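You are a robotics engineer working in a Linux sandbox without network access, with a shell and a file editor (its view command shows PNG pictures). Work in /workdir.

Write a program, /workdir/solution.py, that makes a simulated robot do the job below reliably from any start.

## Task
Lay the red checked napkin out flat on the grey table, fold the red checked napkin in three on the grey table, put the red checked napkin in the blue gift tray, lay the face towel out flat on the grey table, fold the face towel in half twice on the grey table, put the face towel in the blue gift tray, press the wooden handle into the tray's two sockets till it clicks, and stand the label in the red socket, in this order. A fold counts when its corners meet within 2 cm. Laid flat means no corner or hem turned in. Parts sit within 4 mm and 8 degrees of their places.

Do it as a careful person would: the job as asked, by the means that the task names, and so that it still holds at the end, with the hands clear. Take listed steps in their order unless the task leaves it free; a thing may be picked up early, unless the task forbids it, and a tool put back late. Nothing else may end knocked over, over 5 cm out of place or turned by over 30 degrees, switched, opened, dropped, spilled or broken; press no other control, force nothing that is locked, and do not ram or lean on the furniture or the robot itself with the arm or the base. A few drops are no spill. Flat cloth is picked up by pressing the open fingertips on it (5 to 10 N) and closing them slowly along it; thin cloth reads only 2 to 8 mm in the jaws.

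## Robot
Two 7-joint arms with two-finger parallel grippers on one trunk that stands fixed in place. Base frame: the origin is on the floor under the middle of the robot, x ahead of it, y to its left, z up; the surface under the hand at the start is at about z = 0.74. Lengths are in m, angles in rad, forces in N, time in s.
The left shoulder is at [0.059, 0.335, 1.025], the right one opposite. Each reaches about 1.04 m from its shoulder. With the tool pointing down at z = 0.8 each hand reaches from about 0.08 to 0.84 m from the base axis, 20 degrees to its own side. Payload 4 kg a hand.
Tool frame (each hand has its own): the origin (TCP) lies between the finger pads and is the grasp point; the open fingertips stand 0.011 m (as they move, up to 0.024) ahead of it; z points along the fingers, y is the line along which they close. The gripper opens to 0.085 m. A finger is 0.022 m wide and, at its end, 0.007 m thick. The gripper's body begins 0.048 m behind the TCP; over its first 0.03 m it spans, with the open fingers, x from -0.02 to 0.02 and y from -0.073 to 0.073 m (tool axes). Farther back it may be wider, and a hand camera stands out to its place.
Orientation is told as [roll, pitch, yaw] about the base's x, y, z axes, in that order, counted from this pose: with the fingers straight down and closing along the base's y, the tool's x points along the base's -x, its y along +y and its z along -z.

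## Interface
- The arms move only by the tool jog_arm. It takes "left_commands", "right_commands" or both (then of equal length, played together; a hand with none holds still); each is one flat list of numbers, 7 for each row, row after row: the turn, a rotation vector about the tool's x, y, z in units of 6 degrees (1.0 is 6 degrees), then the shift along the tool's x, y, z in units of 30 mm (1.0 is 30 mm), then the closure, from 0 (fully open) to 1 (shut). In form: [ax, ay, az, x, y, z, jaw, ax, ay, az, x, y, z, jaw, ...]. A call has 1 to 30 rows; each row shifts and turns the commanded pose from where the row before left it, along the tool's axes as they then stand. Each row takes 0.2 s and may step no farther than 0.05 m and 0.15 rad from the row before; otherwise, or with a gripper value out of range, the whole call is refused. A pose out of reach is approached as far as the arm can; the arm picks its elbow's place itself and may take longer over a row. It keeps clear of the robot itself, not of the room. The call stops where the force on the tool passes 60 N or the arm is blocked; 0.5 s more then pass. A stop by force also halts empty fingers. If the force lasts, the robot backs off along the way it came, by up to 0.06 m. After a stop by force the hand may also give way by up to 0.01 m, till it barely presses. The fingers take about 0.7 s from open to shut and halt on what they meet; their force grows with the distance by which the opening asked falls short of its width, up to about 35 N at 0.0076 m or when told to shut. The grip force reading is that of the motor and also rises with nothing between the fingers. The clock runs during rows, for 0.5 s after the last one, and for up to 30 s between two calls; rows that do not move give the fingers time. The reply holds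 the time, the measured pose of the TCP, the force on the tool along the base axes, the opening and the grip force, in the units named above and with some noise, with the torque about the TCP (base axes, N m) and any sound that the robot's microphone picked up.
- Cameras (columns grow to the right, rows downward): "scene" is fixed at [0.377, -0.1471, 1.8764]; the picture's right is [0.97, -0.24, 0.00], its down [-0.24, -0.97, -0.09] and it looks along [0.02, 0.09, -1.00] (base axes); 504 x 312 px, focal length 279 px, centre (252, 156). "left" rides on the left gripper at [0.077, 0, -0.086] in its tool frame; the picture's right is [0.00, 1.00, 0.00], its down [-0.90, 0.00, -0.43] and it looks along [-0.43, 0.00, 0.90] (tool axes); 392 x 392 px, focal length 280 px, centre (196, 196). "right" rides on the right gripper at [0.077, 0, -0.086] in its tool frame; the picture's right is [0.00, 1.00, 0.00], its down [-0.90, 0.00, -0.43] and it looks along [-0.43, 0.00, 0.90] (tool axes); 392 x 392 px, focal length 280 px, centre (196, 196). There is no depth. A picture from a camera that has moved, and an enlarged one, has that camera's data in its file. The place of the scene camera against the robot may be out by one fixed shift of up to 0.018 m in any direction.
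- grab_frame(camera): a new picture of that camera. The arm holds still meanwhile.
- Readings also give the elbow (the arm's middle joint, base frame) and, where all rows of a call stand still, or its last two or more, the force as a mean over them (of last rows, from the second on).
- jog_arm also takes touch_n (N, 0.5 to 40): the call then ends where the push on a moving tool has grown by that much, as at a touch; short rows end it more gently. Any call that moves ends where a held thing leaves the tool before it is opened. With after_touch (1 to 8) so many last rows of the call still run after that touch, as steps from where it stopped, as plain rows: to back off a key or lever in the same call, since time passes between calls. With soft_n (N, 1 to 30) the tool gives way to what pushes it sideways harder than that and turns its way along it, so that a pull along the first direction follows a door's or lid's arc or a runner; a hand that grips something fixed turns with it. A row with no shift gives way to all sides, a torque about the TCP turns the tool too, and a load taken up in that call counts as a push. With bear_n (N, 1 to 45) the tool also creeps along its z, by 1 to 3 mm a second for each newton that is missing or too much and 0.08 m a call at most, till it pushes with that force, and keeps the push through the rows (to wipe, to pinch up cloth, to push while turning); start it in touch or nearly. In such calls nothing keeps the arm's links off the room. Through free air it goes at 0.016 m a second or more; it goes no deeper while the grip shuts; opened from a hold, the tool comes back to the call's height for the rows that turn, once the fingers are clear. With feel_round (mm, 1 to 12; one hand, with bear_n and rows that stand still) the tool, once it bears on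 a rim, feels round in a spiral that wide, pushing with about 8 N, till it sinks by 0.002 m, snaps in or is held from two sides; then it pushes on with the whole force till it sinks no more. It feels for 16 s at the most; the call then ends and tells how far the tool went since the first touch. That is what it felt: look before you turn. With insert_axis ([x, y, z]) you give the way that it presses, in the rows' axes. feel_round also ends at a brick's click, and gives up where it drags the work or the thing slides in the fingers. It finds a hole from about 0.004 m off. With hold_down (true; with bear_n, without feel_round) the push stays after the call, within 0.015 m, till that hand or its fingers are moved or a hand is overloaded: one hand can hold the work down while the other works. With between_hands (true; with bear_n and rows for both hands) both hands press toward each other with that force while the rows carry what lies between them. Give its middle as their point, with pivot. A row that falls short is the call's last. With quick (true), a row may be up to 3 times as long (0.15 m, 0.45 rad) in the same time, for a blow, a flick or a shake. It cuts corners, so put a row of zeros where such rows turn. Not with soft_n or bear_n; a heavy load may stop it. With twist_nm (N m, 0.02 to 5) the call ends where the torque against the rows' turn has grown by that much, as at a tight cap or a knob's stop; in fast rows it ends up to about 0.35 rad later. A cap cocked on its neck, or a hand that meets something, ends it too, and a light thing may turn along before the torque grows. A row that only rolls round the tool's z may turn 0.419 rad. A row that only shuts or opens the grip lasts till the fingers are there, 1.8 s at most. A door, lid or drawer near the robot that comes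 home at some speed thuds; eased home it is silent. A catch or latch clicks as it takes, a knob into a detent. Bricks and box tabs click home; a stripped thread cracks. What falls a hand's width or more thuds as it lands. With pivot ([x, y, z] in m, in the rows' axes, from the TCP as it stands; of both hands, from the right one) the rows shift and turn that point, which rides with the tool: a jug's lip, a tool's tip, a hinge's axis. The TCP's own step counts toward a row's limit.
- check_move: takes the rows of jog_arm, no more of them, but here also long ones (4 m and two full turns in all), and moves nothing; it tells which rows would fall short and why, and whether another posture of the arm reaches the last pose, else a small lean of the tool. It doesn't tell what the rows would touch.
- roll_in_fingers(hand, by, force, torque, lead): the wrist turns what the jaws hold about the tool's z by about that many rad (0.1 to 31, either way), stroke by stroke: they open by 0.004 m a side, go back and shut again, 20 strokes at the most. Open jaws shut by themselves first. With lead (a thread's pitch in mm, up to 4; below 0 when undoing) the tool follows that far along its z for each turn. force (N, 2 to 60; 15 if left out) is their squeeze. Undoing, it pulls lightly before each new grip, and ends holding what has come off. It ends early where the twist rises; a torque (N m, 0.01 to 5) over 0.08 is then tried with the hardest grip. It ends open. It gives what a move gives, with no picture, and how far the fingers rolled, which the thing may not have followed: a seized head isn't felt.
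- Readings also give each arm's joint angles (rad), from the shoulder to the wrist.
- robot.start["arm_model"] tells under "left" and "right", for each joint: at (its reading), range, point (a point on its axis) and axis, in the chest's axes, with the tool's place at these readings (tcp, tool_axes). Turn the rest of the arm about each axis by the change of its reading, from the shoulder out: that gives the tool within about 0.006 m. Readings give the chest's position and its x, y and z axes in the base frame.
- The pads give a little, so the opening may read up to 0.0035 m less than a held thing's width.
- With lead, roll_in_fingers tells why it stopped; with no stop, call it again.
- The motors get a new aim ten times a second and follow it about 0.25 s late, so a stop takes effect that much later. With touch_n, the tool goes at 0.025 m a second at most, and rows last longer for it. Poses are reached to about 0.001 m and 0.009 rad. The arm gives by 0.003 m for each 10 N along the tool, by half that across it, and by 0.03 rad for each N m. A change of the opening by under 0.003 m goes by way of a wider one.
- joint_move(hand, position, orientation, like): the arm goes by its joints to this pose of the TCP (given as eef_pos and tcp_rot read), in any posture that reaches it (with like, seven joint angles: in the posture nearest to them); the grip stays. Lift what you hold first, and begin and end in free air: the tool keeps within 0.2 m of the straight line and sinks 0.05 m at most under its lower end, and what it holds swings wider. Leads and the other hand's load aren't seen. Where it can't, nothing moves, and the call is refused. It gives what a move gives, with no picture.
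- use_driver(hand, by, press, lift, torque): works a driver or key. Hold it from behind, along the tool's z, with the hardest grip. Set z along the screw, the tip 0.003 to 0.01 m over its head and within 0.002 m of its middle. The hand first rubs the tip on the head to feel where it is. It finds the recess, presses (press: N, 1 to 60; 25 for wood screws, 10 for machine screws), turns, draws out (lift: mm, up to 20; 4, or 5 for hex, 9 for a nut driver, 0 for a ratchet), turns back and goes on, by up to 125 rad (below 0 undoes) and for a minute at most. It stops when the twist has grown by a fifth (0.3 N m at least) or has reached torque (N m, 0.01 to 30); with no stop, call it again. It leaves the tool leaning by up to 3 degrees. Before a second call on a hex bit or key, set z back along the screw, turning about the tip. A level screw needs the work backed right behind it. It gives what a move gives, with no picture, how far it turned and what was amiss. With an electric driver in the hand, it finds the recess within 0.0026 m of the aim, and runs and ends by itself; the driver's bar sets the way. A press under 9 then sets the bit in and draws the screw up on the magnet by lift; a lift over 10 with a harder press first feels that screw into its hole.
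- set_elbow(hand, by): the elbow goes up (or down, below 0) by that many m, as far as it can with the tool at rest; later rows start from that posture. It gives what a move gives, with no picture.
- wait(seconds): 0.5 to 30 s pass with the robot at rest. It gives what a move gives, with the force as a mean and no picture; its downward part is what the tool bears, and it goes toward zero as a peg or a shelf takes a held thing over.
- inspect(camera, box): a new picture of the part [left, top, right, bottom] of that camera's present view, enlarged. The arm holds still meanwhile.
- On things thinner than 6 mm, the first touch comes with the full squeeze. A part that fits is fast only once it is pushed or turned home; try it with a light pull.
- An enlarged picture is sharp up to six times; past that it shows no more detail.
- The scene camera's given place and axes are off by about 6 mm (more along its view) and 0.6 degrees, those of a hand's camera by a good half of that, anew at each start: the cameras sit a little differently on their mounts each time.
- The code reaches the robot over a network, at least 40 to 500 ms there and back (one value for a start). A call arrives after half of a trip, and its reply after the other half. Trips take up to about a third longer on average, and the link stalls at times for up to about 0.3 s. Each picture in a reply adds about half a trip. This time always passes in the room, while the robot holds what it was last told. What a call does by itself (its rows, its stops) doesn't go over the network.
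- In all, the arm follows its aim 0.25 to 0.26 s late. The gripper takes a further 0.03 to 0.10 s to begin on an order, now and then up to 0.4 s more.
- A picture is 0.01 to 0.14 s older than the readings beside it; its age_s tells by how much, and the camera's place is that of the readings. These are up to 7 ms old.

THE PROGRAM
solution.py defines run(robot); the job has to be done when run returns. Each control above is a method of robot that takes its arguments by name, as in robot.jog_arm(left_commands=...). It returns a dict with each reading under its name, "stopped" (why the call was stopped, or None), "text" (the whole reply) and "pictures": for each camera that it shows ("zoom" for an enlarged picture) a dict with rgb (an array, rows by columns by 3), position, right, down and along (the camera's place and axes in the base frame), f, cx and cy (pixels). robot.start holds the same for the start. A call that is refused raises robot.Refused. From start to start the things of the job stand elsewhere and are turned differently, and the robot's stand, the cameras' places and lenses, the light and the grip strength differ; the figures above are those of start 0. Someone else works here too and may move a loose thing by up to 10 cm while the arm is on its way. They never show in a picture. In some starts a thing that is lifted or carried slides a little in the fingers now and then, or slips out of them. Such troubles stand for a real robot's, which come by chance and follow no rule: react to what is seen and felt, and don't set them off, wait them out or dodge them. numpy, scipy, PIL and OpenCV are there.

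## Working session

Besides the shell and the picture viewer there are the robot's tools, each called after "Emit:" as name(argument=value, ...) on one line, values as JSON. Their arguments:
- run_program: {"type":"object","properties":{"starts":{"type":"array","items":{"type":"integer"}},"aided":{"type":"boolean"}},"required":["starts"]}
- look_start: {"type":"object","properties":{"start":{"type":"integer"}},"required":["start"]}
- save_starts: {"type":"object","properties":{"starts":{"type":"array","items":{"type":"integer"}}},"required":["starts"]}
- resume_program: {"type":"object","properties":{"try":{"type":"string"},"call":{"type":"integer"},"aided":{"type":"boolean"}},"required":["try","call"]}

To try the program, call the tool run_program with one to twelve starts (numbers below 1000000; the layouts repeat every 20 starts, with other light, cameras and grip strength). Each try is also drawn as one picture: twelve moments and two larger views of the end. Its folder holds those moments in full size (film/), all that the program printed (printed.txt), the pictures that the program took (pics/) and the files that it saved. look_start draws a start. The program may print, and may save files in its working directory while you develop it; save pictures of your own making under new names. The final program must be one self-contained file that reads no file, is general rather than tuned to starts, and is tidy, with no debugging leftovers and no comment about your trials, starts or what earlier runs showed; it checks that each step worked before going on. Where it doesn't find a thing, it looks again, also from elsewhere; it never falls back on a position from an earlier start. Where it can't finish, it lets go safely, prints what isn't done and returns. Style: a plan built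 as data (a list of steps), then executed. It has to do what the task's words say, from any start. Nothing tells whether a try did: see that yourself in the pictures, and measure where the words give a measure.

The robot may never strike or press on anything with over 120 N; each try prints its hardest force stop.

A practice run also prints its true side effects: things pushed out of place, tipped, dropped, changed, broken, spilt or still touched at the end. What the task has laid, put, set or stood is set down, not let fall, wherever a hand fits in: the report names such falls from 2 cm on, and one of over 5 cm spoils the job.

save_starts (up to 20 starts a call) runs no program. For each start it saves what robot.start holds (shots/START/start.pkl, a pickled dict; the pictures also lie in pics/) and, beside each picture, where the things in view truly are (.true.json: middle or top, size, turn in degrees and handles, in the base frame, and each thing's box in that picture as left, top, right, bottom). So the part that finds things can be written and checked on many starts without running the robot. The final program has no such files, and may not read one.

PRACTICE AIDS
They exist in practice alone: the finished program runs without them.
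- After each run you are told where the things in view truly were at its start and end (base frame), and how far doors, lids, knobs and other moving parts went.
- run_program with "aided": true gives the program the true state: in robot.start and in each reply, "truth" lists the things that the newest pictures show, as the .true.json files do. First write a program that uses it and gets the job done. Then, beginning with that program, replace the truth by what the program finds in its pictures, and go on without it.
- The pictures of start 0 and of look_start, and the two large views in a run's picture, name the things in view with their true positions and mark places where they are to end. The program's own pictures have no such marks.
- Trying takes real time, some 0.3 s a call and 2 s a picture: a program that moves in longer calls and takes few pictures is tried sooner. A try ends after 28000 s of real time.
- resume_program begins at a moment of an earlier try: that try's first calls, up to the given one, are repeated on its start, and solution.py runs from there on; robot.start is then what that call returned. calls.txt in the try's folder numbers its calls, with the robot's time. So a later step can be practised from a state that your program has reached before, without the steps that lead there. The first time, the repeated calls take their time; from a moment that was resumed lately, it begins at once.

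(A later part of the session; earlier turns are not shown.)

View /workdir/tmp/m.png

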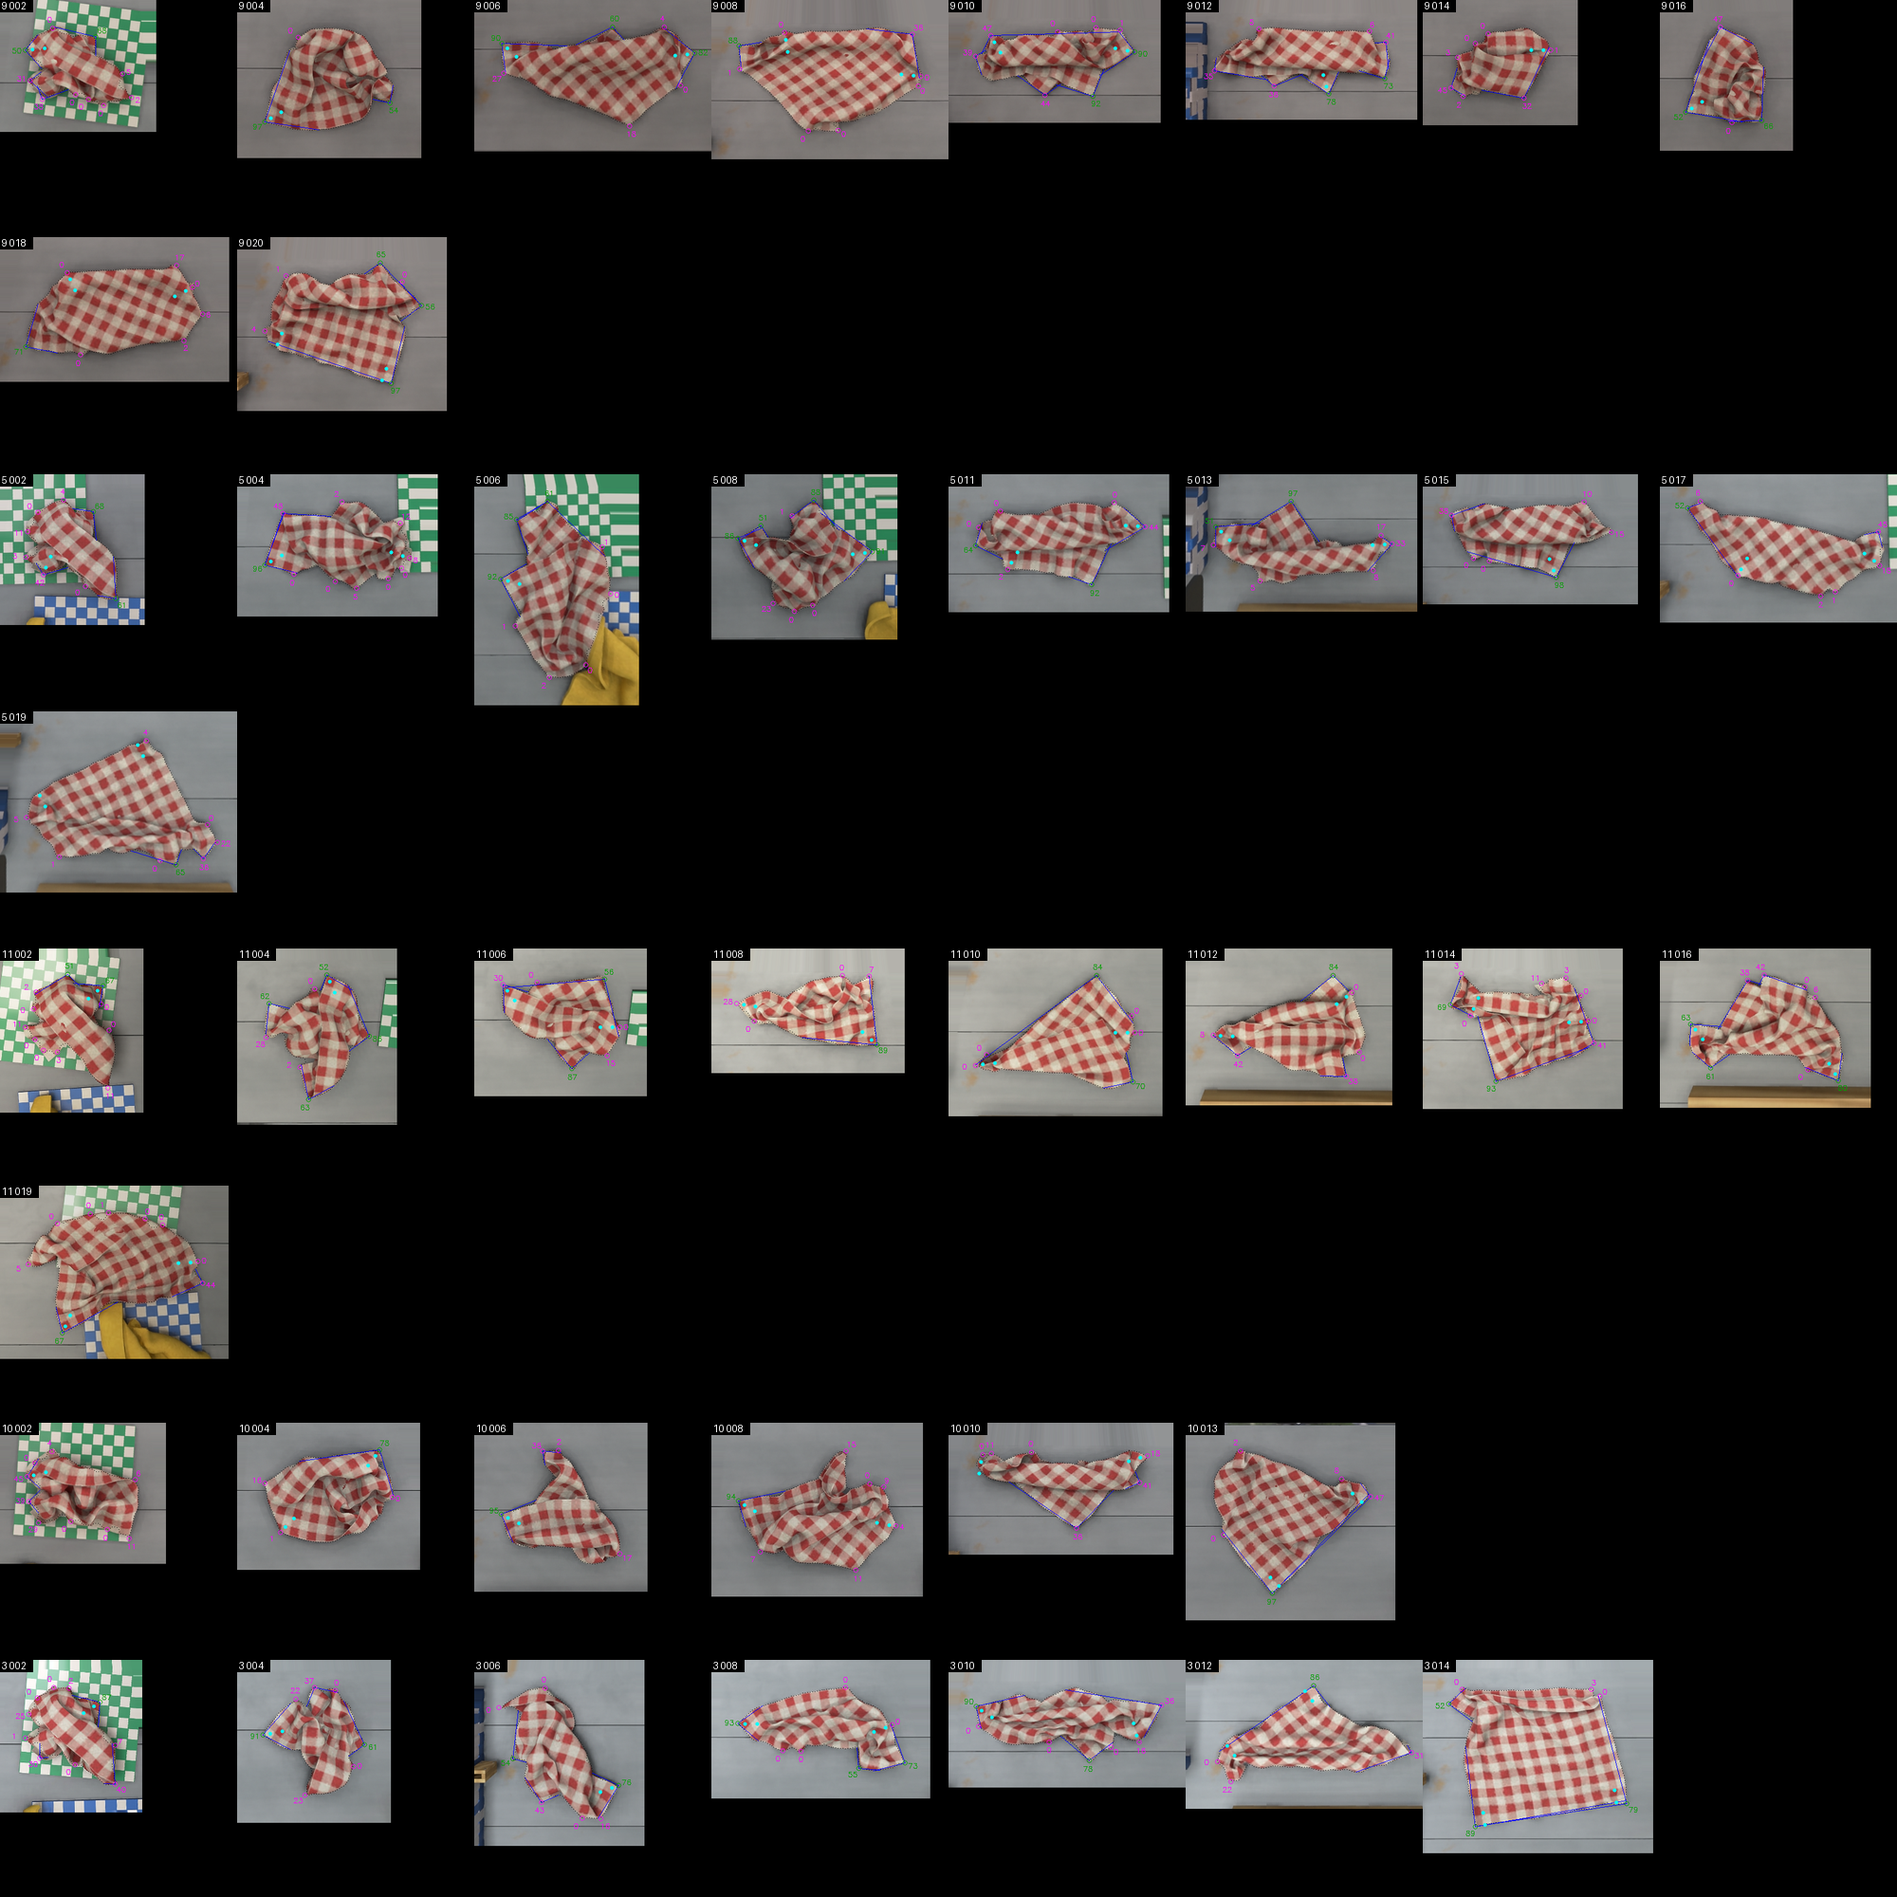

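```bash
cd /workdir && ls && wc -l src/* body.py && cat src/10_core.py
```

```text
__pycache__
body.py
body_unfold.py
build.sh
calib.pkl
dv.py
grid.py
lib0.py
lv.py
mock.py
mont.py
old
pics
q0.txt
queue.txt
runs
seq.py
shots
sol.py
solution.py
src
start0
stat1.py
stat2.py
stat3.py
stat4.py
summ.py
t1.py
t10.py
t11.py
t12.py
t13.py
t14.py
t15.py
t16.py
t17.py
t2.py
t20.py
t3.py
t4.py
t5.py
t6.py
t7.py
t8.py
t9.py
tmp
  201 src/10_core.py
   84 src/20_view.py
   68 src/25_calibrate.py
  173 src/30_outline.py
   41 src/40_room.py
  109 src/45_worker.py
  216 src/50_cloth.py
  217 src/52_spread.py
  148 src/54_fold.py
  100 src/90_dev.py
   48 body.py
 1405 total
import copy
import itertools
from collections import namedtuple

import cv2
import numpy as np
from scipy import ndimage, optimize
from scipy.spatial.transform import Rotation

HANDS = ("left", "right")
SIDE = {"left": 1.0, "right": -1.0}
FULL_OPENING = 0.0853
QUARTER = np.pi / 2
GIVE = np.array([0.00015, 0.00015, 0.0003])   # m the arm yields for each newton


class StepFailed(Exception):
    """A step of the plan could not be brought to its end."""


# ------------------------------------------------------------------ geometry

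def unit(v):
    v = np.asarray(v, float)
    return v / max(np.linalg.norm(v), 1e-12)


def heading(angle):
    return np.array([np.cos(angle), np.sin(angle)])


def bearing(v):
    return float(np.arctan2(v[1], v[0]))


def left_of(v):
    return np.array([-v[1], v[0]])


def nearest_turn(angle, to, period=2 * np.pi):
    """The angle plus the multiple of the period that lies nearest to `to`."""
    return to + (angle - to + period / 2) % period - period / 2


def pose(xy, z, yaw=0.0, pitch=0.0, roll=0.0):
    """A tool pose: position, then yaw (not wrapped, it tells the wrist's winding), pitch and roll."""
    return np.array([xy[0], xy[1], z, yaw, pitch, roll], float)


def axes_of(p):
    (cy, cp, cr), (sy, sp, sr) = np.cos(p[3:]), np.sin(p[3:])
    return np.array([[-cy * cp, cy * sp * sr - sy * cr, -cy * sp * cr - sy * sr],
                     [-sy * cp, sy * sp * sr + cy * cr, -sy * sp * cr + cy * sr],
                     [sp, cp * sr, -cp * cr]])


def shifted(p, dx=0.0, dy=0.0, dz=0.0):
    return p + np.array([dx, dy, dz, 0, 0, 0])


def tip_reach(opening):
    """How far the fingertips stand ahead of the TCP at this opening."""
    return 0.024 - 0.013 * (opening / FULL_OPENING) ** 2.3


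# -------------------------------------------------------------------- motion

class Reach:
    """What one arm can reach, judged by where its wrist would be."""

    def __init__(self, start, hand):
        model = start["arm_model"][hand]
        points = np.array(model["point"] + [model["tcp"]]) @ np.array(start["chest axes"]) + start["chest position"]
        self.side = SIDE[hand]
        self.shoulder = points[1]
        self.upper, self.fore, self.hand = np.linalg.norm(np.diff(points[[1, 3, 5, 7]], axis=0), axis=1)

    def to_wrist(self, p):
        return p[:3] - self.hand * axes_of(p)[:, 2] - self.shoulder

    def shortfall(self, p):
        """Above zero where the elbow or the wrist would come too near the end of its range."""
        line = self.to_wrist(p)
        span = np.linalg.norm(line)
        dip = np.arccos(np.clip((span ** 2 + self.fore ** 2 - self.upper ** 2) / (2 * span * self.fore), -1, 1))
        slope = np.arcsin(line[2] / span) - dip
        forearm = np.r_[np.cos(slope) * unit(line[:2]), np.sin(slope)]
        bend = np.arccos(np.clip(forearm @ axes_of(p)[:, 2], -1, 1))
        return max(span - (self.upper + self.fore - 0.02), 0.29 - span, 0.3 * (bend - 1.9))

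    def can_wind(self, p):
        return 0.1 < self.side * (p[3] - bearing(self.to_wrist(p))) < 5.7

    def leaned(self, p):
        """The pose, with the tool leaned as far as it takes to bring it within reach."""
        p = p.copy()
        for _ in range(12):
            short = self.shortfall(p)
            if short <= 1e-4:
                break
            slope = np.array([self.shortfall(p + 1e-3 * np.eye(6)[k]) - short for k in (4, 5)]) / 1e-3
            p[4:] -= unit(slope) * min(0.1, short / max(np.linalg.norm(slope), 1e-6))
        return p


class Arms:
    """Both arms, moved through way points given in the base frame."""

    def __init__(self, robot):
        self.robot = robot
        self.reading = robot.start
        self.aim = {h: np.zeros(6) for h in HANDS}
        self.aim = {h: self.measured(h) for h in HANDS}
        self.gap = {h: FULL_OPENING for h in HANDS}
        self.reach = {h: Reach(robot.start, h) for h in HANDS}

    def measured(self, hand):
        roll, pitch, yaw = self.reading[hand + "_tcp_rot"]
        return np.r_[self.reading[hand + "_eef_pos"], nearest_turn(yaw, self.aim[hand][3]), pitch, roll]

    def opening(self, hand):
        return self.reading[hand + "_opening"]

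    def force(self, hand):
        return np.array(self.reading[hand + "_ft_force"])

    def note(self, reply):
        if "left_eef_pos" in reply:
            self.reading = reply
        return reply

    def play(self, tracks, gaps=None, **options):
        """Runs one row for each pose of the tracks; gaps holds each hand's opening, or one for each row."""
        count = len(next(iter(tracks.values())))
        rows = {}
        for hand, track in tracks.items():
            widths = np.broadcast_to((gaps or {}).get(hand, self.gap[hand]), count)
            before, rows[hand] = self.aim[hand], []
            for p, width in zip(track, widths):
                axes = axes_of(before)
                turn = Rotation.from_matrix(axes.T @ axes_of(p)).as_rotvec() / np.radians(6)
                shift = axes.T @ (p[:3] - before[:3]) / 0.03
                rows[hand].append([*turn, *shift, np.clip(1 - width / FULL_OPENING, 0, 1)])
                before = p
        for first in range(0, count, 30):
            last = min(first + 30, count) - 1
            commands = {h + "_commands": [float(v) for row in rows[h][first:last + 1] for v in row] for h in rows}
            reply = self.note(self.robot.jog_arm(**commands, **options))
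            for hand, track in tracks.items():
                self.aim[hand] = np.array(track[last])
                self.gap[hand] = FULL_OPENING * (1 - rows[hand][last][6])
            if reply["stopped"] or "bear_n" in options or "out of reach" in reply["text"]:
                for hand in tracks:
                    self.aim[hand] = shifted(self.measured(hand), *(-GIVE * self.force(hand)))
            if reply["stopped"] or "out of reach" in reply["text"]:
                if 'as much as was asked' not in str(reply["stopped"]): log('STOP', str(reply["stopped"])[:70], [l[:260] for l in reply["text"].split("\n") if "out of reach" in l], {h: np.round(self.aim[h], 3).tolist() for h in tracks})
                break
        return reply

    def move(self, paths, gaps=None, speed=0.22, spin=0.7, **options):
        """Moves the hands together through their way points, leaning them where reach asks for it."""
        def durations(points):
            legs = [np.maximum(np.linalg.norm(np.diff(p[:, :3], axis=0), axis=1) / speed,
                               np.linalg.norm(np.diff(p[:, 3:], axis=0), axis=1) / spin) for p in points.values()]
            return np.r_[0, np.cumsum(np.maximum(np.max(legs, axis=0), 1e-6))]

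        def sampled(points, marks, times):
            return {h: np.column_stack([np.interp(times, marks, column) for column in p.T]) for h, p in points.items()}

        points = {h: np.vstack([self.aim[h], np.atleast_2d(p)]) for h, p in paths.items()}
        marks = durations(points)
        points = sampled(points, marks, np.union1d(marks, np.arange(0, marks[-1], 0.04 / speed)))
        points = {h: np.array([p[0]] + [self.reach[h].leaned(q) for q in p[1:]]) for h, p in points.items()}
        marks = durations(points)
        weights = np.ones(int(np.ceil(marks[-1] / 0.2 + 0.35)))
        if len(weights) > 2:
            weights = np.r_[weights[1:], 0.65, 0.25]
        return self.play(sampled(points, marks, np.cumsum(weights) / weights.sum() * marks[-1]), gaps, **options)

    def arrived(self, hand, p):
        return np.linalg.norm(self.aim[hand][:3] - p[:3]) < 0.005 and abs(self.aim[hand][3] - p[3]) < 0.06

    def is_contorted(self, hand):
        joints = self.reading[hand + "_joint angles"]
        return joints[1] < -0.35 or abs(joints[2]) > 1.6 or abs(joints[4]) > 1.9

    def straighten(self, hand, p):
        """Brings the arm to this pose by its joints, in the posture that it had at the start."""
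        try:
            self.note(self.robot.joint_move(hand=hand, position=p[:3].tolist(), orientation=p[:2:-1].tolist(),
                                            like=self.robot.start[hand + "_joint angles"]))
        except self.robot.Refused as e:
            log('REFUSED', str(e)[:300])
            return
        self.aim[hand] = p
        self.aim[hand] = self.measured(hand)
        state(self, 'straightened', [hand])

    def hold(self, gaps, rows=1, **options):
        """Rows that stand still and only work the fingers."""
        return self.play({h: [self.aim[h]] * rows for h in gaps}, gaps, **options)
```

```bash
cd /workdir && cat src/20_view.py src/25_calibrate.py src/40_room.py
```

```text
# -------------------------------------------------------------------- vision

TABLE_Z = 0.74
TABLE_X, TABLE_Y = (0.28, 0.93), (-0.74, 0.54)
CELL = 0.001                                  # m for each cell of a map


class View:
    """A picture with its camera, and each pixel's colour told against the table's grey."""

    def __init__(self, picture):
        self.rgb = np.asarray(picture["rgb"], np.float32)
        self.eye = np.array(picture["position"], float)
        self.axes = Rotation.from_matrix(np.column_stack([picture[k] for k in ("right", "down", "along")])).as_matrix()
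        self.f = picture["f"]
        self.centre = np.array([picture["cx"], picture["cy"]]) - 0.5
        self.free = np.ones(self.rgb.shape[:2], np.uint8)

    def remounted(self, error):
        view = copy.copy(self)
        view.eye = self.eye + self.axes @ error[:3]
        view.axes = self.axes @ Rotation.from_rotvec(error[3:]).as_matrix()
        return view

    def blank_fingers(self, tool, opening):
        """Marks the pixels that the camera's own gripper covers."""
        for side in (1, -1):
            points = [(x, side * y, z) for x, z, ys in ((0.013, tip_reach(opening) + 0.001, (-0.002, 0.010)),
                                                        (-0.013, tip_reach(opening) + 0.001, (-0.002, 0.010)),
                                                        (0.016, -0.035, (-0.006, 0.035)), (0.022, -0.07, (-0.06, 0.05)),
                                                        (-0.022, -0.07, (-0.06, 0.05)))
                      for y in opening / 2 + np.array(ys)]
            pixels = self.project(tool[:3] + np.array(points) @ axes_of(tool).T)
            cv2.fillConvexPoly(self.free, cv2.convexHull(np.clip(pixels, -5000, 5000).astype(np.int32)), 0)

    def project(self, points):
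        local = (np.asarray(points, float) - self.eye) @ self.axes
        return self.centre + self.f * local[..., :2] / np.maximum(local[..., 2:], 1e-6)

    def ray(self, pixels):
        flat = (np.asarray(pixels, float) - self.centre) / self.f
        return np.concatenate([flat, np.ones(flat.shape[:-1] + (1,))], -1) @ self.axes.T

    def on_level(self, pixels, z):
        ray = self.ray(pixels)
        return (self.eye + ray * (z - self.eye[2]) / ray[..., 2:])[..., :2]


class Map:
    """A view laid out on a level plane: rows run along the base's x, columns along its y."""

    def __init__(self, view, z, xs=TABLE_X, ys=TABLE_Y):
        self.view, self.z = view, z
        self.origin = np.array([xs[0], ys[0]])
        x, y = np.meshgrid(np.arange(xs[0], xs[1], CELL), np.arange(ys[0], ys[1], CELL), indexing="ij")
        pixels = view.project(np.stack([x, y, np.full_like(x, z)], -1)).astype(np.float32)
        self.seen = cv2.remap(view.free, pixels[..., 0], pixels[..., 1], cv2.INTER_NEAREST) > 0
        self.rgb = cv2.remap(view.rgb, pixels[..., 0], pixels[..., 1], cv2.INTER_LINEAR, borderMode=cv2.BORDER_REPLICATE)
        logs = np.log(cv2.GaussianBlur(self.rgb, (0, 0), 0.8) + 4)
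        tones = np.stack([logs[..., 0] - logs[..., 1], logs[..., 1] - logs[..., 2], logs[..., 1]], -1)
        on_table = self.seen & (x > TABLE_X[0]) & (x < TABLE_X[1]) & (y > TABLE_Y[0]) & (y < TABLE_Y[1])
        grey = commonest(tones[on_table & (logs[..., 1] > 4.2) & (np.abs(tones[..., :2]).max(-1) < 0.25)])
        self.red, self.yellow, self.light = np.moveaxis(tones - grey, -1, 0)

    def place(self, cells):
        return self.origin + CELL * np.asarray(cells, float)

    def cell(self, xy):
        return (np.asarray(xy, float) - self.origin) / CELL


def commonest(tones):
    """The most frequent colour among these, with its median brightness."""
    tones = tones[::7]
    if len(tones) < 20:
        return np.array([0.0, 0.0, 5.0])
    middle = np.median(tones, axis=0)
    for reach in (0.08, 0.05, 0.03, 0.03):
        near = np.linalg.norm(tones[:, :2] - middle[:2], axis=1) < reach
        if near.any():
            middle = np.median(tones[near], axis=0)
    return middle


# -------------------------------------------------------- camera calibration

def landmarks(view):
    large = cv2.resize(view.rgb, None, fx=2, fy=2, interpolation=cv2.INTER_CUBIC).clip(0, 255).astype(np.uint8)
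    mask = cv2.resize(cv2.erode(view.free, np.ones((13, 13), np.uint8)), large.shape[1::-1], interpolation=cv2.INTER_NEAREST)
    finder = cv2.SIFT_create(900, contrastThreshold=0.02, edgeThreshold=5, enable_precise_upscale=True)
    keys, marks = finder.detectAndCompute(cv2.cvtColor(large, cv2.COLOR_RGB2GRAY), mask)
    if len(keys) < 2:
        return np.zeros((0, 2)), np.zeros((0, 128), np.float32)
    return (np.array([k.pt for k in keys]) - 0.5) / 2, marks


def triangulated(eyes, rays, weights):
    """For each bundle of rays, the point nearest to them all, and how far each ray passes it by."""
    rays = rays / np.linalg.norm(rays, axis=-1, keepdims=True)
    across = np.eye(3) - rays[..., :, None] * rays[..., None, :]
    weighted = across * weights[..., None, None]
    points = np.linalg.solve(weighted.sum(-3) + 1e-9 * np.eye(3), (weighted @ eyes[..., None]).sum(-3))
    return points[..., 0], (across @ (points[..., None, :, :] - eyes[..., None]))[..., 0]


def tracks_through(views, found, slack):
    """Pixels of the landmarks that show in three views or more, NaN where a view lacks them."""
    tracks = []
    for a, (pixels_a, marks_a) in enumerate(found):
        track = np.full((len(pixels_a), len(views), 2), np.nan)
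        track[:, a] = pixels_a
        for b, (pixels_b, marks_b) in enumerate(found):
            if a == b or not len(pixels_a) or not len(pixels_b):
                continue
            rays = views[a].ray(pixels_a)
            low, high = (views[b].project(views[a].eye + rays * (z - views[a].eye[2]) / rays[:, 2:])[:, None]
                         for z in (TABLE_Z, TABLE_Z + 0.07))
            share = np.clip(((pixels_b - low) * (high - low)).sum(-1) / (((high - low) ** 2).sum(-1) + 1e-9), 0, 1)
            unlike = np.sqrt(np.abs((marks_a ** 2).sum(1)[:, None] + (marks_b ** 2).sum(1) - 2 * marks_a @ marks_b.T))
            unlike[np.linalg.norm(pixels_b - low - share[..., None] * (high - low), axis=-1) > slack] = 1e4
            best = unlike.argmin(1)
            rivals = np.where(np.linalg.norm(pixels_b - pixels_b[best, None], axis=-1) > 2, unlike, 1e4).min(1)
            sure = unlike.min(1) < np.minimum(240, 0.75 * rivals)
            track[sure, b] = pixels_b[best[sure]]
        tracks.append(track[np.isfinite(track[..., 0]).sum(1) >= 3])
    return np.concatenate(tracks)


def mount_error(views):
    """How a hand's camera sits on its mount (shift, then turn, in its own axes), or None if the views don't tell."""
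    found = [landmarks(v) for v in views]
    error = np.zeros(6)
    for slack, scales in ((18, (0.006, 0.003, 0.0015, 0.0008)), (2.5, (0.0008, 0.0005, 0.0004, 0.0004))):
        tracks = tracks_through([v.remounted(error) for v in views], found, slack)
        if len(tracks) < 40:
            return None
        seen = np.isfinite(tracks[..., 0]) * 1.0
        weights = seen

        def misses(error):
            moved = [v.remounted(error) for v in views]
            rays = np.stack([v.ray(np.nan_to_num(tracks[:, k])) for k, v in enumerate(moved)], 1)
            return triangulated(np.array([v.eye for v in moved]), rays, weights)[1]

        for scale in np.repeat(scales, 2):
            weights = seen / (1 + (misses(error) ** 2).sum(-1) / scale ** 2) ** 2
            error = optimize.least_squares(lambda e: np.r_[(misses(e) * np.sqrt(weights)[..., None]).ravel(), 0.1 * e],
                                           error, x_scale=0.003, max_nfev=3).x
    log('calib', len(tracks), ((weights > 0.3).sum(1) >= 3).sum(), error * 1000)
    return error if ((weights > 0.3).sum(1) >= 3).sum() >= 30 else None


# ------------------------------------------------------- things on the table

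class Block:
    """An upright box on the table; its length runs along `angle`."""

    def __init__(self, middle, angle, length, width, top):
        self.middle, self.angle = np.array(middle[:2], float), angle
        self.length, self.width, self.top = length, width, top

    def local(self, xy):
        return (np.asarray(xy) - self.middle) @ np.array([heading(self.angle), heading(self.angle + QUARTER)]).T

    def at(self, along, across=0.0):
        return self.middle + along * heading(self.angle) + across * heading(self.angle + QUARTER)

    def distance(self, points):
        beyond = np.c_[np.abs(self.local(points[:, :2])) - [self.length / 2, self.width / 2], points[:, 2] - self.top]
        return np.linalg.norm(np.maximum(beyond, 0), axis=1)


def hand_spheres(p, opening):
    """Balls (middle, radius) that together cover the gripper, its camera and the wrist."""
    balls = [(0, 0, z, 0.046) for z in (-0.11, -0.15, -0.19, -0.23, -0.27)] + [(0.085, 0, -0.1, 0.03), (0.05, 0, -0.11, 0.025)]
    for side in (1, -1):
        balls += [(0, side * (opening / 2 + 0.002), 0.008, 0.012), (0, side * (opening / 2 + 0.008), -0.015, 0.015),
                  (0, side * (opening / 2 + 0.014), -0.04, 0.02), (0, side * 0.045, -0.068, 0.028)]
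    balls = np.array(balls)
    return p[:3] + balls[:, :3] @ axes_of(p).T, balls[:, 3]


def clearance(p, opening, blocks):
    middles, radii = hand_spheres(p, opening)
    return min([(block.distance(middles) - radii).min() for block in blocks], default=1.0)


def hands_apart(p, q, opening):
    (middles_p, radii), (middles_q, _) = hand_spheres(p, opening), hand_spheres(q, opening)
    radii[:5] += 0.009
    return (np.linalg.norm(middles_p[:, None] - middles_q, axis=-1) - radii[:, None] - radii).min()
```

```bash
cd /workdir && cat src/30_outline.py src/45_worker.py
```

```text
# ------------------------------------------------------------ cloth outlines

Bite = namedtuple("Bite", "at inward")        # a point of the rim, and the way into the cloth
FLAT_WITHIN = 0.0085                          # how far the rim of a flat cloth may stray from a square


def grown(mask, radius):
    return cv2.distanceTransform((~mask).astype(np.uint8), cv2.DIST_L2, 5) * CELL <= radius


def closed(mask, radius):
    return ~grown(~grown(mask, radius), radius)


def opened(mask, radius):
    return grown(~grown(~mask, radius), radius)


def largest(mask, weight=None):
    """The connected patch that holds the most of `weight`."""
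    count, labels = cv2.connectedComponents(mask.astype(np.uint8))
    sums = np.bincount(labels[mask if weight is None else mask & weight], minlength=max(count, 2))
    return labels == 1 + np.argmax(sums[1:])


def mat_colours(m):
    green = (m.red < -0.07) & (m.yellow > 0.04)
    blue = (m.red < -0.12) & (m.yellow < -0.15)
    return opened(green & m.seen, 0.002), opened(blue & m.seen, 0.002)


def brighter_than_table(m, away):
    """How much lighter each cell is than the bare table round about it; `away` are the cells that may be table."""
    bare = (away & m.seen & (np.abs(m.red) < 0.04) & (np.abs(m.yellow) < 0.04)).astype(np.float32)
    return m.light - cv2.blur(m.light * bare, (61, 61)) / (cv2.blur(bare, (61, 61)) + 1e-4)


def napkin_mask(m):
    red = opened(m.seen & (m.red > 0.16) & (m.yellow < np.minimum(0.26, m.red * 0.8)) & (m.yellow > -0.1) & (m.light > -1.6), 0.0015)
    body = largest(closed(red, 0.009))
    green, blue = mat_colours(m)
    bright = np.clip(brighter_than_table(m, ~grown(body, 0.008)), 0, 0.3)
    cream = (m.red + m.yellow + 0.4 * bright > 0.105) & (m.yellow < m.red + 0.4 * bright - 0.01) & (m.yellow < 0.26)
    cream &= grown(body, 0.017) & ~grown(green | blue, 0.012) & m.seen & (m.yellow > 0)
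    return ndimage.binary_fill_holes(largest(opened(closed(body | cream, 0.002), 0.002), body))


def towel_mask(m):
    yellow = m.seen & (m.yellow > 0.42) & (m.red > -0.02) & (m.light > -1.6)
    body = largest(opened(yellow & (m.red < 0.38 * m.yellow), 0.009))
    return ndimage.binary_fill_holes(largest(opened(grown(body, 0.006) & yellow, 0.0015), body))


class Corner:
    """A point of an outline, with the straight stretches that leave it."""

    def __init__(self, ring, index):
        self.ways, self.runs = [], []
        middles = []
        for step in (1, -1):
            side = np.roll(ring, -index, axis=0)[::step] if step > 0 else np.roll(ring[::-1], index + 1, axis=0)
            run = straight_run(side[:len(ring) // 2])
            near = side[4:max(min(run, 40), 14)]
            way = np.linalg.svd(near - near.mean(0))[2][0]
            self.ways.append(way * np.sign(way @ (near[-1] - side[0])))
            self.runs.append(side[:run + 1].copy())
            middles.append(near.mean(0))
        self.angle = float(np.arccos(np.clip(self.ways[0] @ self.ways[1], -1, 1)))
        self.inward = unit(left_of(self.ways[0]) - left_of(self.ways[1]) + self.ways[0] + self.ways[1])
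        self.at = ring[index]
        along = np.linalg.lstsq(np.column_stack([self.ways[0], -self.ways[1]]), middles[1] - middles[0], rcond=None)[0]
        crossing = middles[0] + along[0] * self.ways[0]
        self.blunt = float(np.linalg.norm(crossing - self.at))
        if self.blunt < 0.006:
            self.at = crossing
        self.lengths = [float(np.linalg.norm(run[-1] - self.at)) for run in self.runs]
        self.squareness = float(np.exp(-((self.angle - QUARTER) / 0.33) ** 2 - (self.blunt / 0.009) ** 2)
                                * min(1.0, min(self.lengths) / 0.04))


def straight_run(points):
    """How many of these points follow the first one in a nearly straight line."""
    best = 10
    for end in range(12, len(points), 2):
        chord = points[end] - points[0]
        off = np.abs((points[:end] - points[0]) @ left_of(unit(chord))).max()
        if off < 0.003 + 0.028 * np.linalg.norm(chord):
            best = end
        elif off > 0.016:
            break
    reach = (points[:best + 1] - points[0]) @ unit(points[max(best - 12, 6)] - points[0])
    bends = np.diff(reach[::3]) < 0.0018
    late = np.flatnonzero(bends[-5:])
    return best if not len(late) or best < 20 else 3 * (len(bends) - 5 + late[0])


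class Outline:
    """The rim of a cloth seen from above: a ring of points one millimetre apart, running anticlockwise."""

    def __init__(self, m, mask):
        self.map, self.mask = m, mask
        self.area = mask.sum() * CELL ** 2
        contour = max(cv2.findContours(mask.astype(np.uint8), cv2.RETR_EXTERNAL, cv2.CHAIN_APPROX_NONE)[0], key=len)
        ring = ndimage.gaussian_filter1d(m.place(contour[:, 0, ::-1]), 1.2, axis=0, mode="wrap")
        if np.sum(ring[:, 0] * np.roll(ring[:, 1], -1) - ring[:, 1] * np.roll(ring[:, 0], -1)) < 0:
            ring = ring[::-1]
        loop = np.vstack([ring, ring[:1]])
        arc = np.r_[0, np.cumsum(np.linalg.norm(np.diff(loop, axis=0), axis=1))]
        self.ring = np.column_stack([np.interp(np.arange(0, arc[-1], 0.001), arc, c) for c in loop.T])
        self.middle = m.place(np.argwhere(mask).mean(0))
        self.whole = not (grown(mask, 0.004) & ~m.seen).any() and not (mask[[0, -1]].any() or mask[:, [0, -1]].any())
        turn = (self.turning(9) + self.turning(20)) / 2
        peaks = np.flatnonzero((turn == ndimage.maximum_filter1d(turn, 31, mode="wrap")) & (turn > 0.6))
        self.corners = [Corner(self.ring, i) for i in peaks]

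    def along_checks(self, start, way, length, inward):
        """From 0 to 1: how well the check pattern beside this stretch of the rim runs along with it."""
        along, across = np.meshgrid(np.arange(0.004, length - 0.003, 0.001), np.arange(0.003, 0.024, 0.001))
        cells = self.map.cell(start + along[..., None] * way + across[..., None] * inward)
        red = ndimage.gaussian_filter(ndimage.map_coordinates(self.map.red, np.moveaxis(cells, -1, 0), order=1), 0.5)
        slope = np.gradient(red, axis=1) + 1j * np.gradient(red, axis=0)
        fit = (np.abs(slope) ** 2 * np.cos(4 * np.angle(slope))).sum() / ((np.abs(slope) ** 2).sum() + 1e-9)
        return float(np.clip((fit - 0.08) / 0.25, 0.05, 1))

    def turning(self, span):
        back, on = self.ring - np.roll(self.ring, span, axis=0), np.roll(self.ring, -span, axis=0) - self.ring
        return np.arctan2(back[:, 0] * on[:, 1] - back[:, 1] * on[:, 0], (back * on).sum(1))

    def edges(self):
        """The four sides of the rectangle that fits the outline best, anticlockwise."""
        box = cv2.boxPoints(cv2.minAreaRect((self.ring * 1000).astype(np.float32))).astype(float) / 1000
        if left_of(box[1] - box[0]) @ (box[2] - box[1]) < 0:
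            box = box[::-1]
        lines = []
        for a, b in zip(box, np.roll(box, -1, axis=0)):
            way, length = unit(b - a), np.linalg.norm(b - a)
            along = np.linspace(0.12, 0.88, 40) * length
            beside = np.abs((self.ring - a) @ way - along[:, None]) < 0.0015
            depth = np.where(beside, (self.ring - a) @ left_of(way), 0.3).min(1)
            slope, offset = 0.0, np.median(depth)
            for reach in (0.012, 0.006, 0.003):
                fits = np.abs(depth - offset - slope * along) < reach
                if fits.sum() > 12:
                    slope = np.clip(np.polyfit(along[fits], depth[fits], 1)[0], -0.3, 0.3)
                    offset = np.mean(depth[fits] - slope * along[fits])
            lines.append((a + offset * left_of(way), unit(way + slope * left_of(way))))
        corners = [p + u * np.linalg.solve(np.column_stack([u, -v]), q - p)[0] for (p, u), (q, v) in zip(lines, lines[-1:] + lines)]
        return [Edge(a, b, self.ring) for a, b in zip(corners, corners[1:] + corners)]

    def edge(self, outward):
        return min(self.edges(), key=lambda e: e.inward @ outward)

    def tucks(self):
        """For each corner that is turned in: where it should lie, and the nearest point of the rim."""
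        pairs = [(e.ends[0], self.ring[np.linalg.norm(self.ring - e.ends[0], axis=1).argmin()]) for e in self.edges()]
        return [(a, b) for a, b in pairs if FLAT_WITHIN <= np.linalg.norm(b - a) < 0.06 and (b - a) @ (self.middle - a) > 0]


class Edge:
    """A side of a cloth that lies as a rectangle; `fault` tells how far the rim strays from it."""

    def __init__(self, a, b, ring):
        self.ends, self.middle = (a, b), (a + b) / 2
        self.length, self.way = float(np.linalg.norm(b - a)), unit(b - a)
        self.inward = left_of(self.way)
        points = np.linspace(a, b, 60)
        misses = np.linalg.norm(points[:, None] - ring, axis=-1).min(1)
        self.fault, self.worst = float(misses.max()), points[misses.argmax()]

    def bites(self, inset):
        return [Bite(self.ends[0] + self.way * inset, self.inward), Bite(self.ends[1] - self.way * inset, self.inward)]


# ------------------------------------------------------------ hands and eyes

CARRY_Z = 0.96
CAMERA_AXES = np.array([[0, 1, 0], [-0.903, 0, -0.43], [-0.43, 0, 0.903]]).T


def fingertips_at(xy, z, yaw, pitch=0.0, roll=0.0, opening=0.0):
    """The tool pose that puts the middle between the fingertips over this point, and their lowest edge at z."""
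    p = pose(xy, z, yaw, pitch, roll)
    axes = axes_of(p)
    p[:3] -= axes[:, 2] * tip_reach(opening)
    p[2] += 0.006 * abs(axes[2, 0]) + (opening / 2 + 0.005) * abs(axes[2, 1])
    return p


def tips_of(p, opening=0.0):
    return p[:3] + axes_of(p)[:, 2] * tip_reach(opening)


def camera_over(xy, z, yaw=0.0, pitch=0.0, roll=0.0):
    """The tool pose at this height whose camera has this spot of the table in the clear middle of its picture."""
    p = pose(xy, z, yaw, pitch, roll)
    eye, ray = axes_of(p) @ [0.077, 0, -0.086], axes_of(p) @ [-0.24, 0, 0.97]
    return shifted(p, *-(eye + ray * (TABLE_Z - z - eye[2]) / ray[2])[:2])


def camera_at(eye, target, yaw):
    """The tool pose with this yaw that puts the camera here and the target in the clear middle of its picture."""
    way = unit(np.asarray(target) - eye)
    ahead, aside = way[:2] @ heading(yaw), way[:2] @ heading(yaw + QUARTER)
    roll = np.arcsin(aside / 0.97)
    p = pose(eye, eye[2], yaw, np.arctan2(0.24, 0.97 * np.cos(roll)) - np.arctan2(ahead, -way[2]), roll)
    return shifted(p, *-(axes_of(p) @ [0.077, 0, -0.086]))


def other(hand):
    return HANDS[1 - HANDS.index(hand)]


class Worker:
    """The robot with its calibrated cameras, and what it knows of the things that stand on the table."""

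    def __init__(self, robot):
        self.arms = Arms(robot)
        self.robot = robot
        self.mount = {h: np.zeros(6) for h in HANDS}
        self.blocks = {}

    def picture(self, hand, box=None):
        arms = self.arms
        if box is None:
            picture = arms.note(self.robot.grab_frame(camera=hand))["pictures"][hand]
        else:
            picture = arms.note(self.robot.inspect(camera=hand, box=[int(v) for v in box]))["pictures"]["zoom"]
        view = View(picture).remounted(self.mount[hand])
        view.blank_fingers(arms.measured(hand), arms.opening(hand))
        keep_view(view, arms.reading)
        return view

    def close_up(self, hand, points, border=0.012):
        """An enlarged picture of these points, from where the hand stands."""
        tool = self.arms.measured(hand)
        local = ((np.atleast_2d(points) - tool[:3]) @ axes_of(tool) - [0.077, 0, -0.086]) @ CAMERA_AXES
        pixels = 196 + 280 * local[:, :2] / local[:, 2:]
        half = np.clip(np.ptp(pixels, axis=0).max() / 2 + 280 * border / local[:, 2].min() + 8, 33, 196)
        middle = np.clip((pixels.min(0) + pixels.max(0)) / 2, half, 392 - half)
        return self.picture(hand, [*(middle - half), *(middle + half)])

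    def reaching(self, hand, xy, z, yaw, pitch=0.0):
        """The pose that puts the fingertips here, leaned no more than reach asks for."""
        p = fingertips_at(xy, z, yaw, pitch)
        for _ in range(3):
            p = fingertips_at(xy, z, *self.arms.reach[hand].leaned(p)[3:])
        return p

    def parked(self, hand):
        return pose((0.42, 0.40), 1.08, 0.8, 0.1) if hand == "left" else pose((0.42, -0.45), 1.08, -0.8, 0.1)

    def go(self, paths, gaps=None):
        """Moves these hands through their way points, one after the other if need be, while an idle hand makes room."""
        arms, paths = self.arms, {h: np.atleast_2d(p) for h, p in paths.items()}
        count = len(next(iter(paths.values())))
        arms.move({h: paths.get(h, [self.parked(h)] * count) for h in HANDS}, gaps)
        for step in range(count):
            for hand in HANDS[::-1]:
                if hand in paths and not arms.arrived(hand, paths[hand][-1]):
                    arms.move({hand: paths[hand][step]}, gaps)
        return all(arms.arrived(h, p[-1]) for h, p in paths.items())

    def relax(self):
        """With empty hands in free air, takes an arm out of a twisted posture."""
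        for hand in HANDS:
            if self.arms.is_contorted(hand):
                self.arms.move({h: shifted(p, dz=max(0.0, 1.03 - p[2])) for h, p in self.arms.aim.items()})
                self.arms.straighten(hand, self.parked(hand))

    def calibrate(self, hand):
        side, views = SIDE[hand], []
        middle = np.array([0.46, 0.13 + 0.06 * side])
        for dx, dy, z, yaw, pitch in ((0, -0.12, 1.05, 0.1, 0), (0, 0.1, 1.03, 0.1, 0), (0, 0, 0.96, 0.1, -0.3), (0.1, 0, 1.0, 1.57, 0.5),
                                      (-0.08, 0, 1.0, 1.57, 0.5), (0, 0, 0.96, 3.14, 0.6), (0, 0.1, 1.03, 3.14, 0), (0, -0.12, 1.05, 3.14, 0)):
            self.go({hand: camera_over(middle + [dx, dy], z, yaw * side, pitch)})
            self.robot.wait(seconds=0.5)
            views.append(self.picture(hand))
        error = mount_error(views)
        if error is not None:
            self.mount[hand] += error
```

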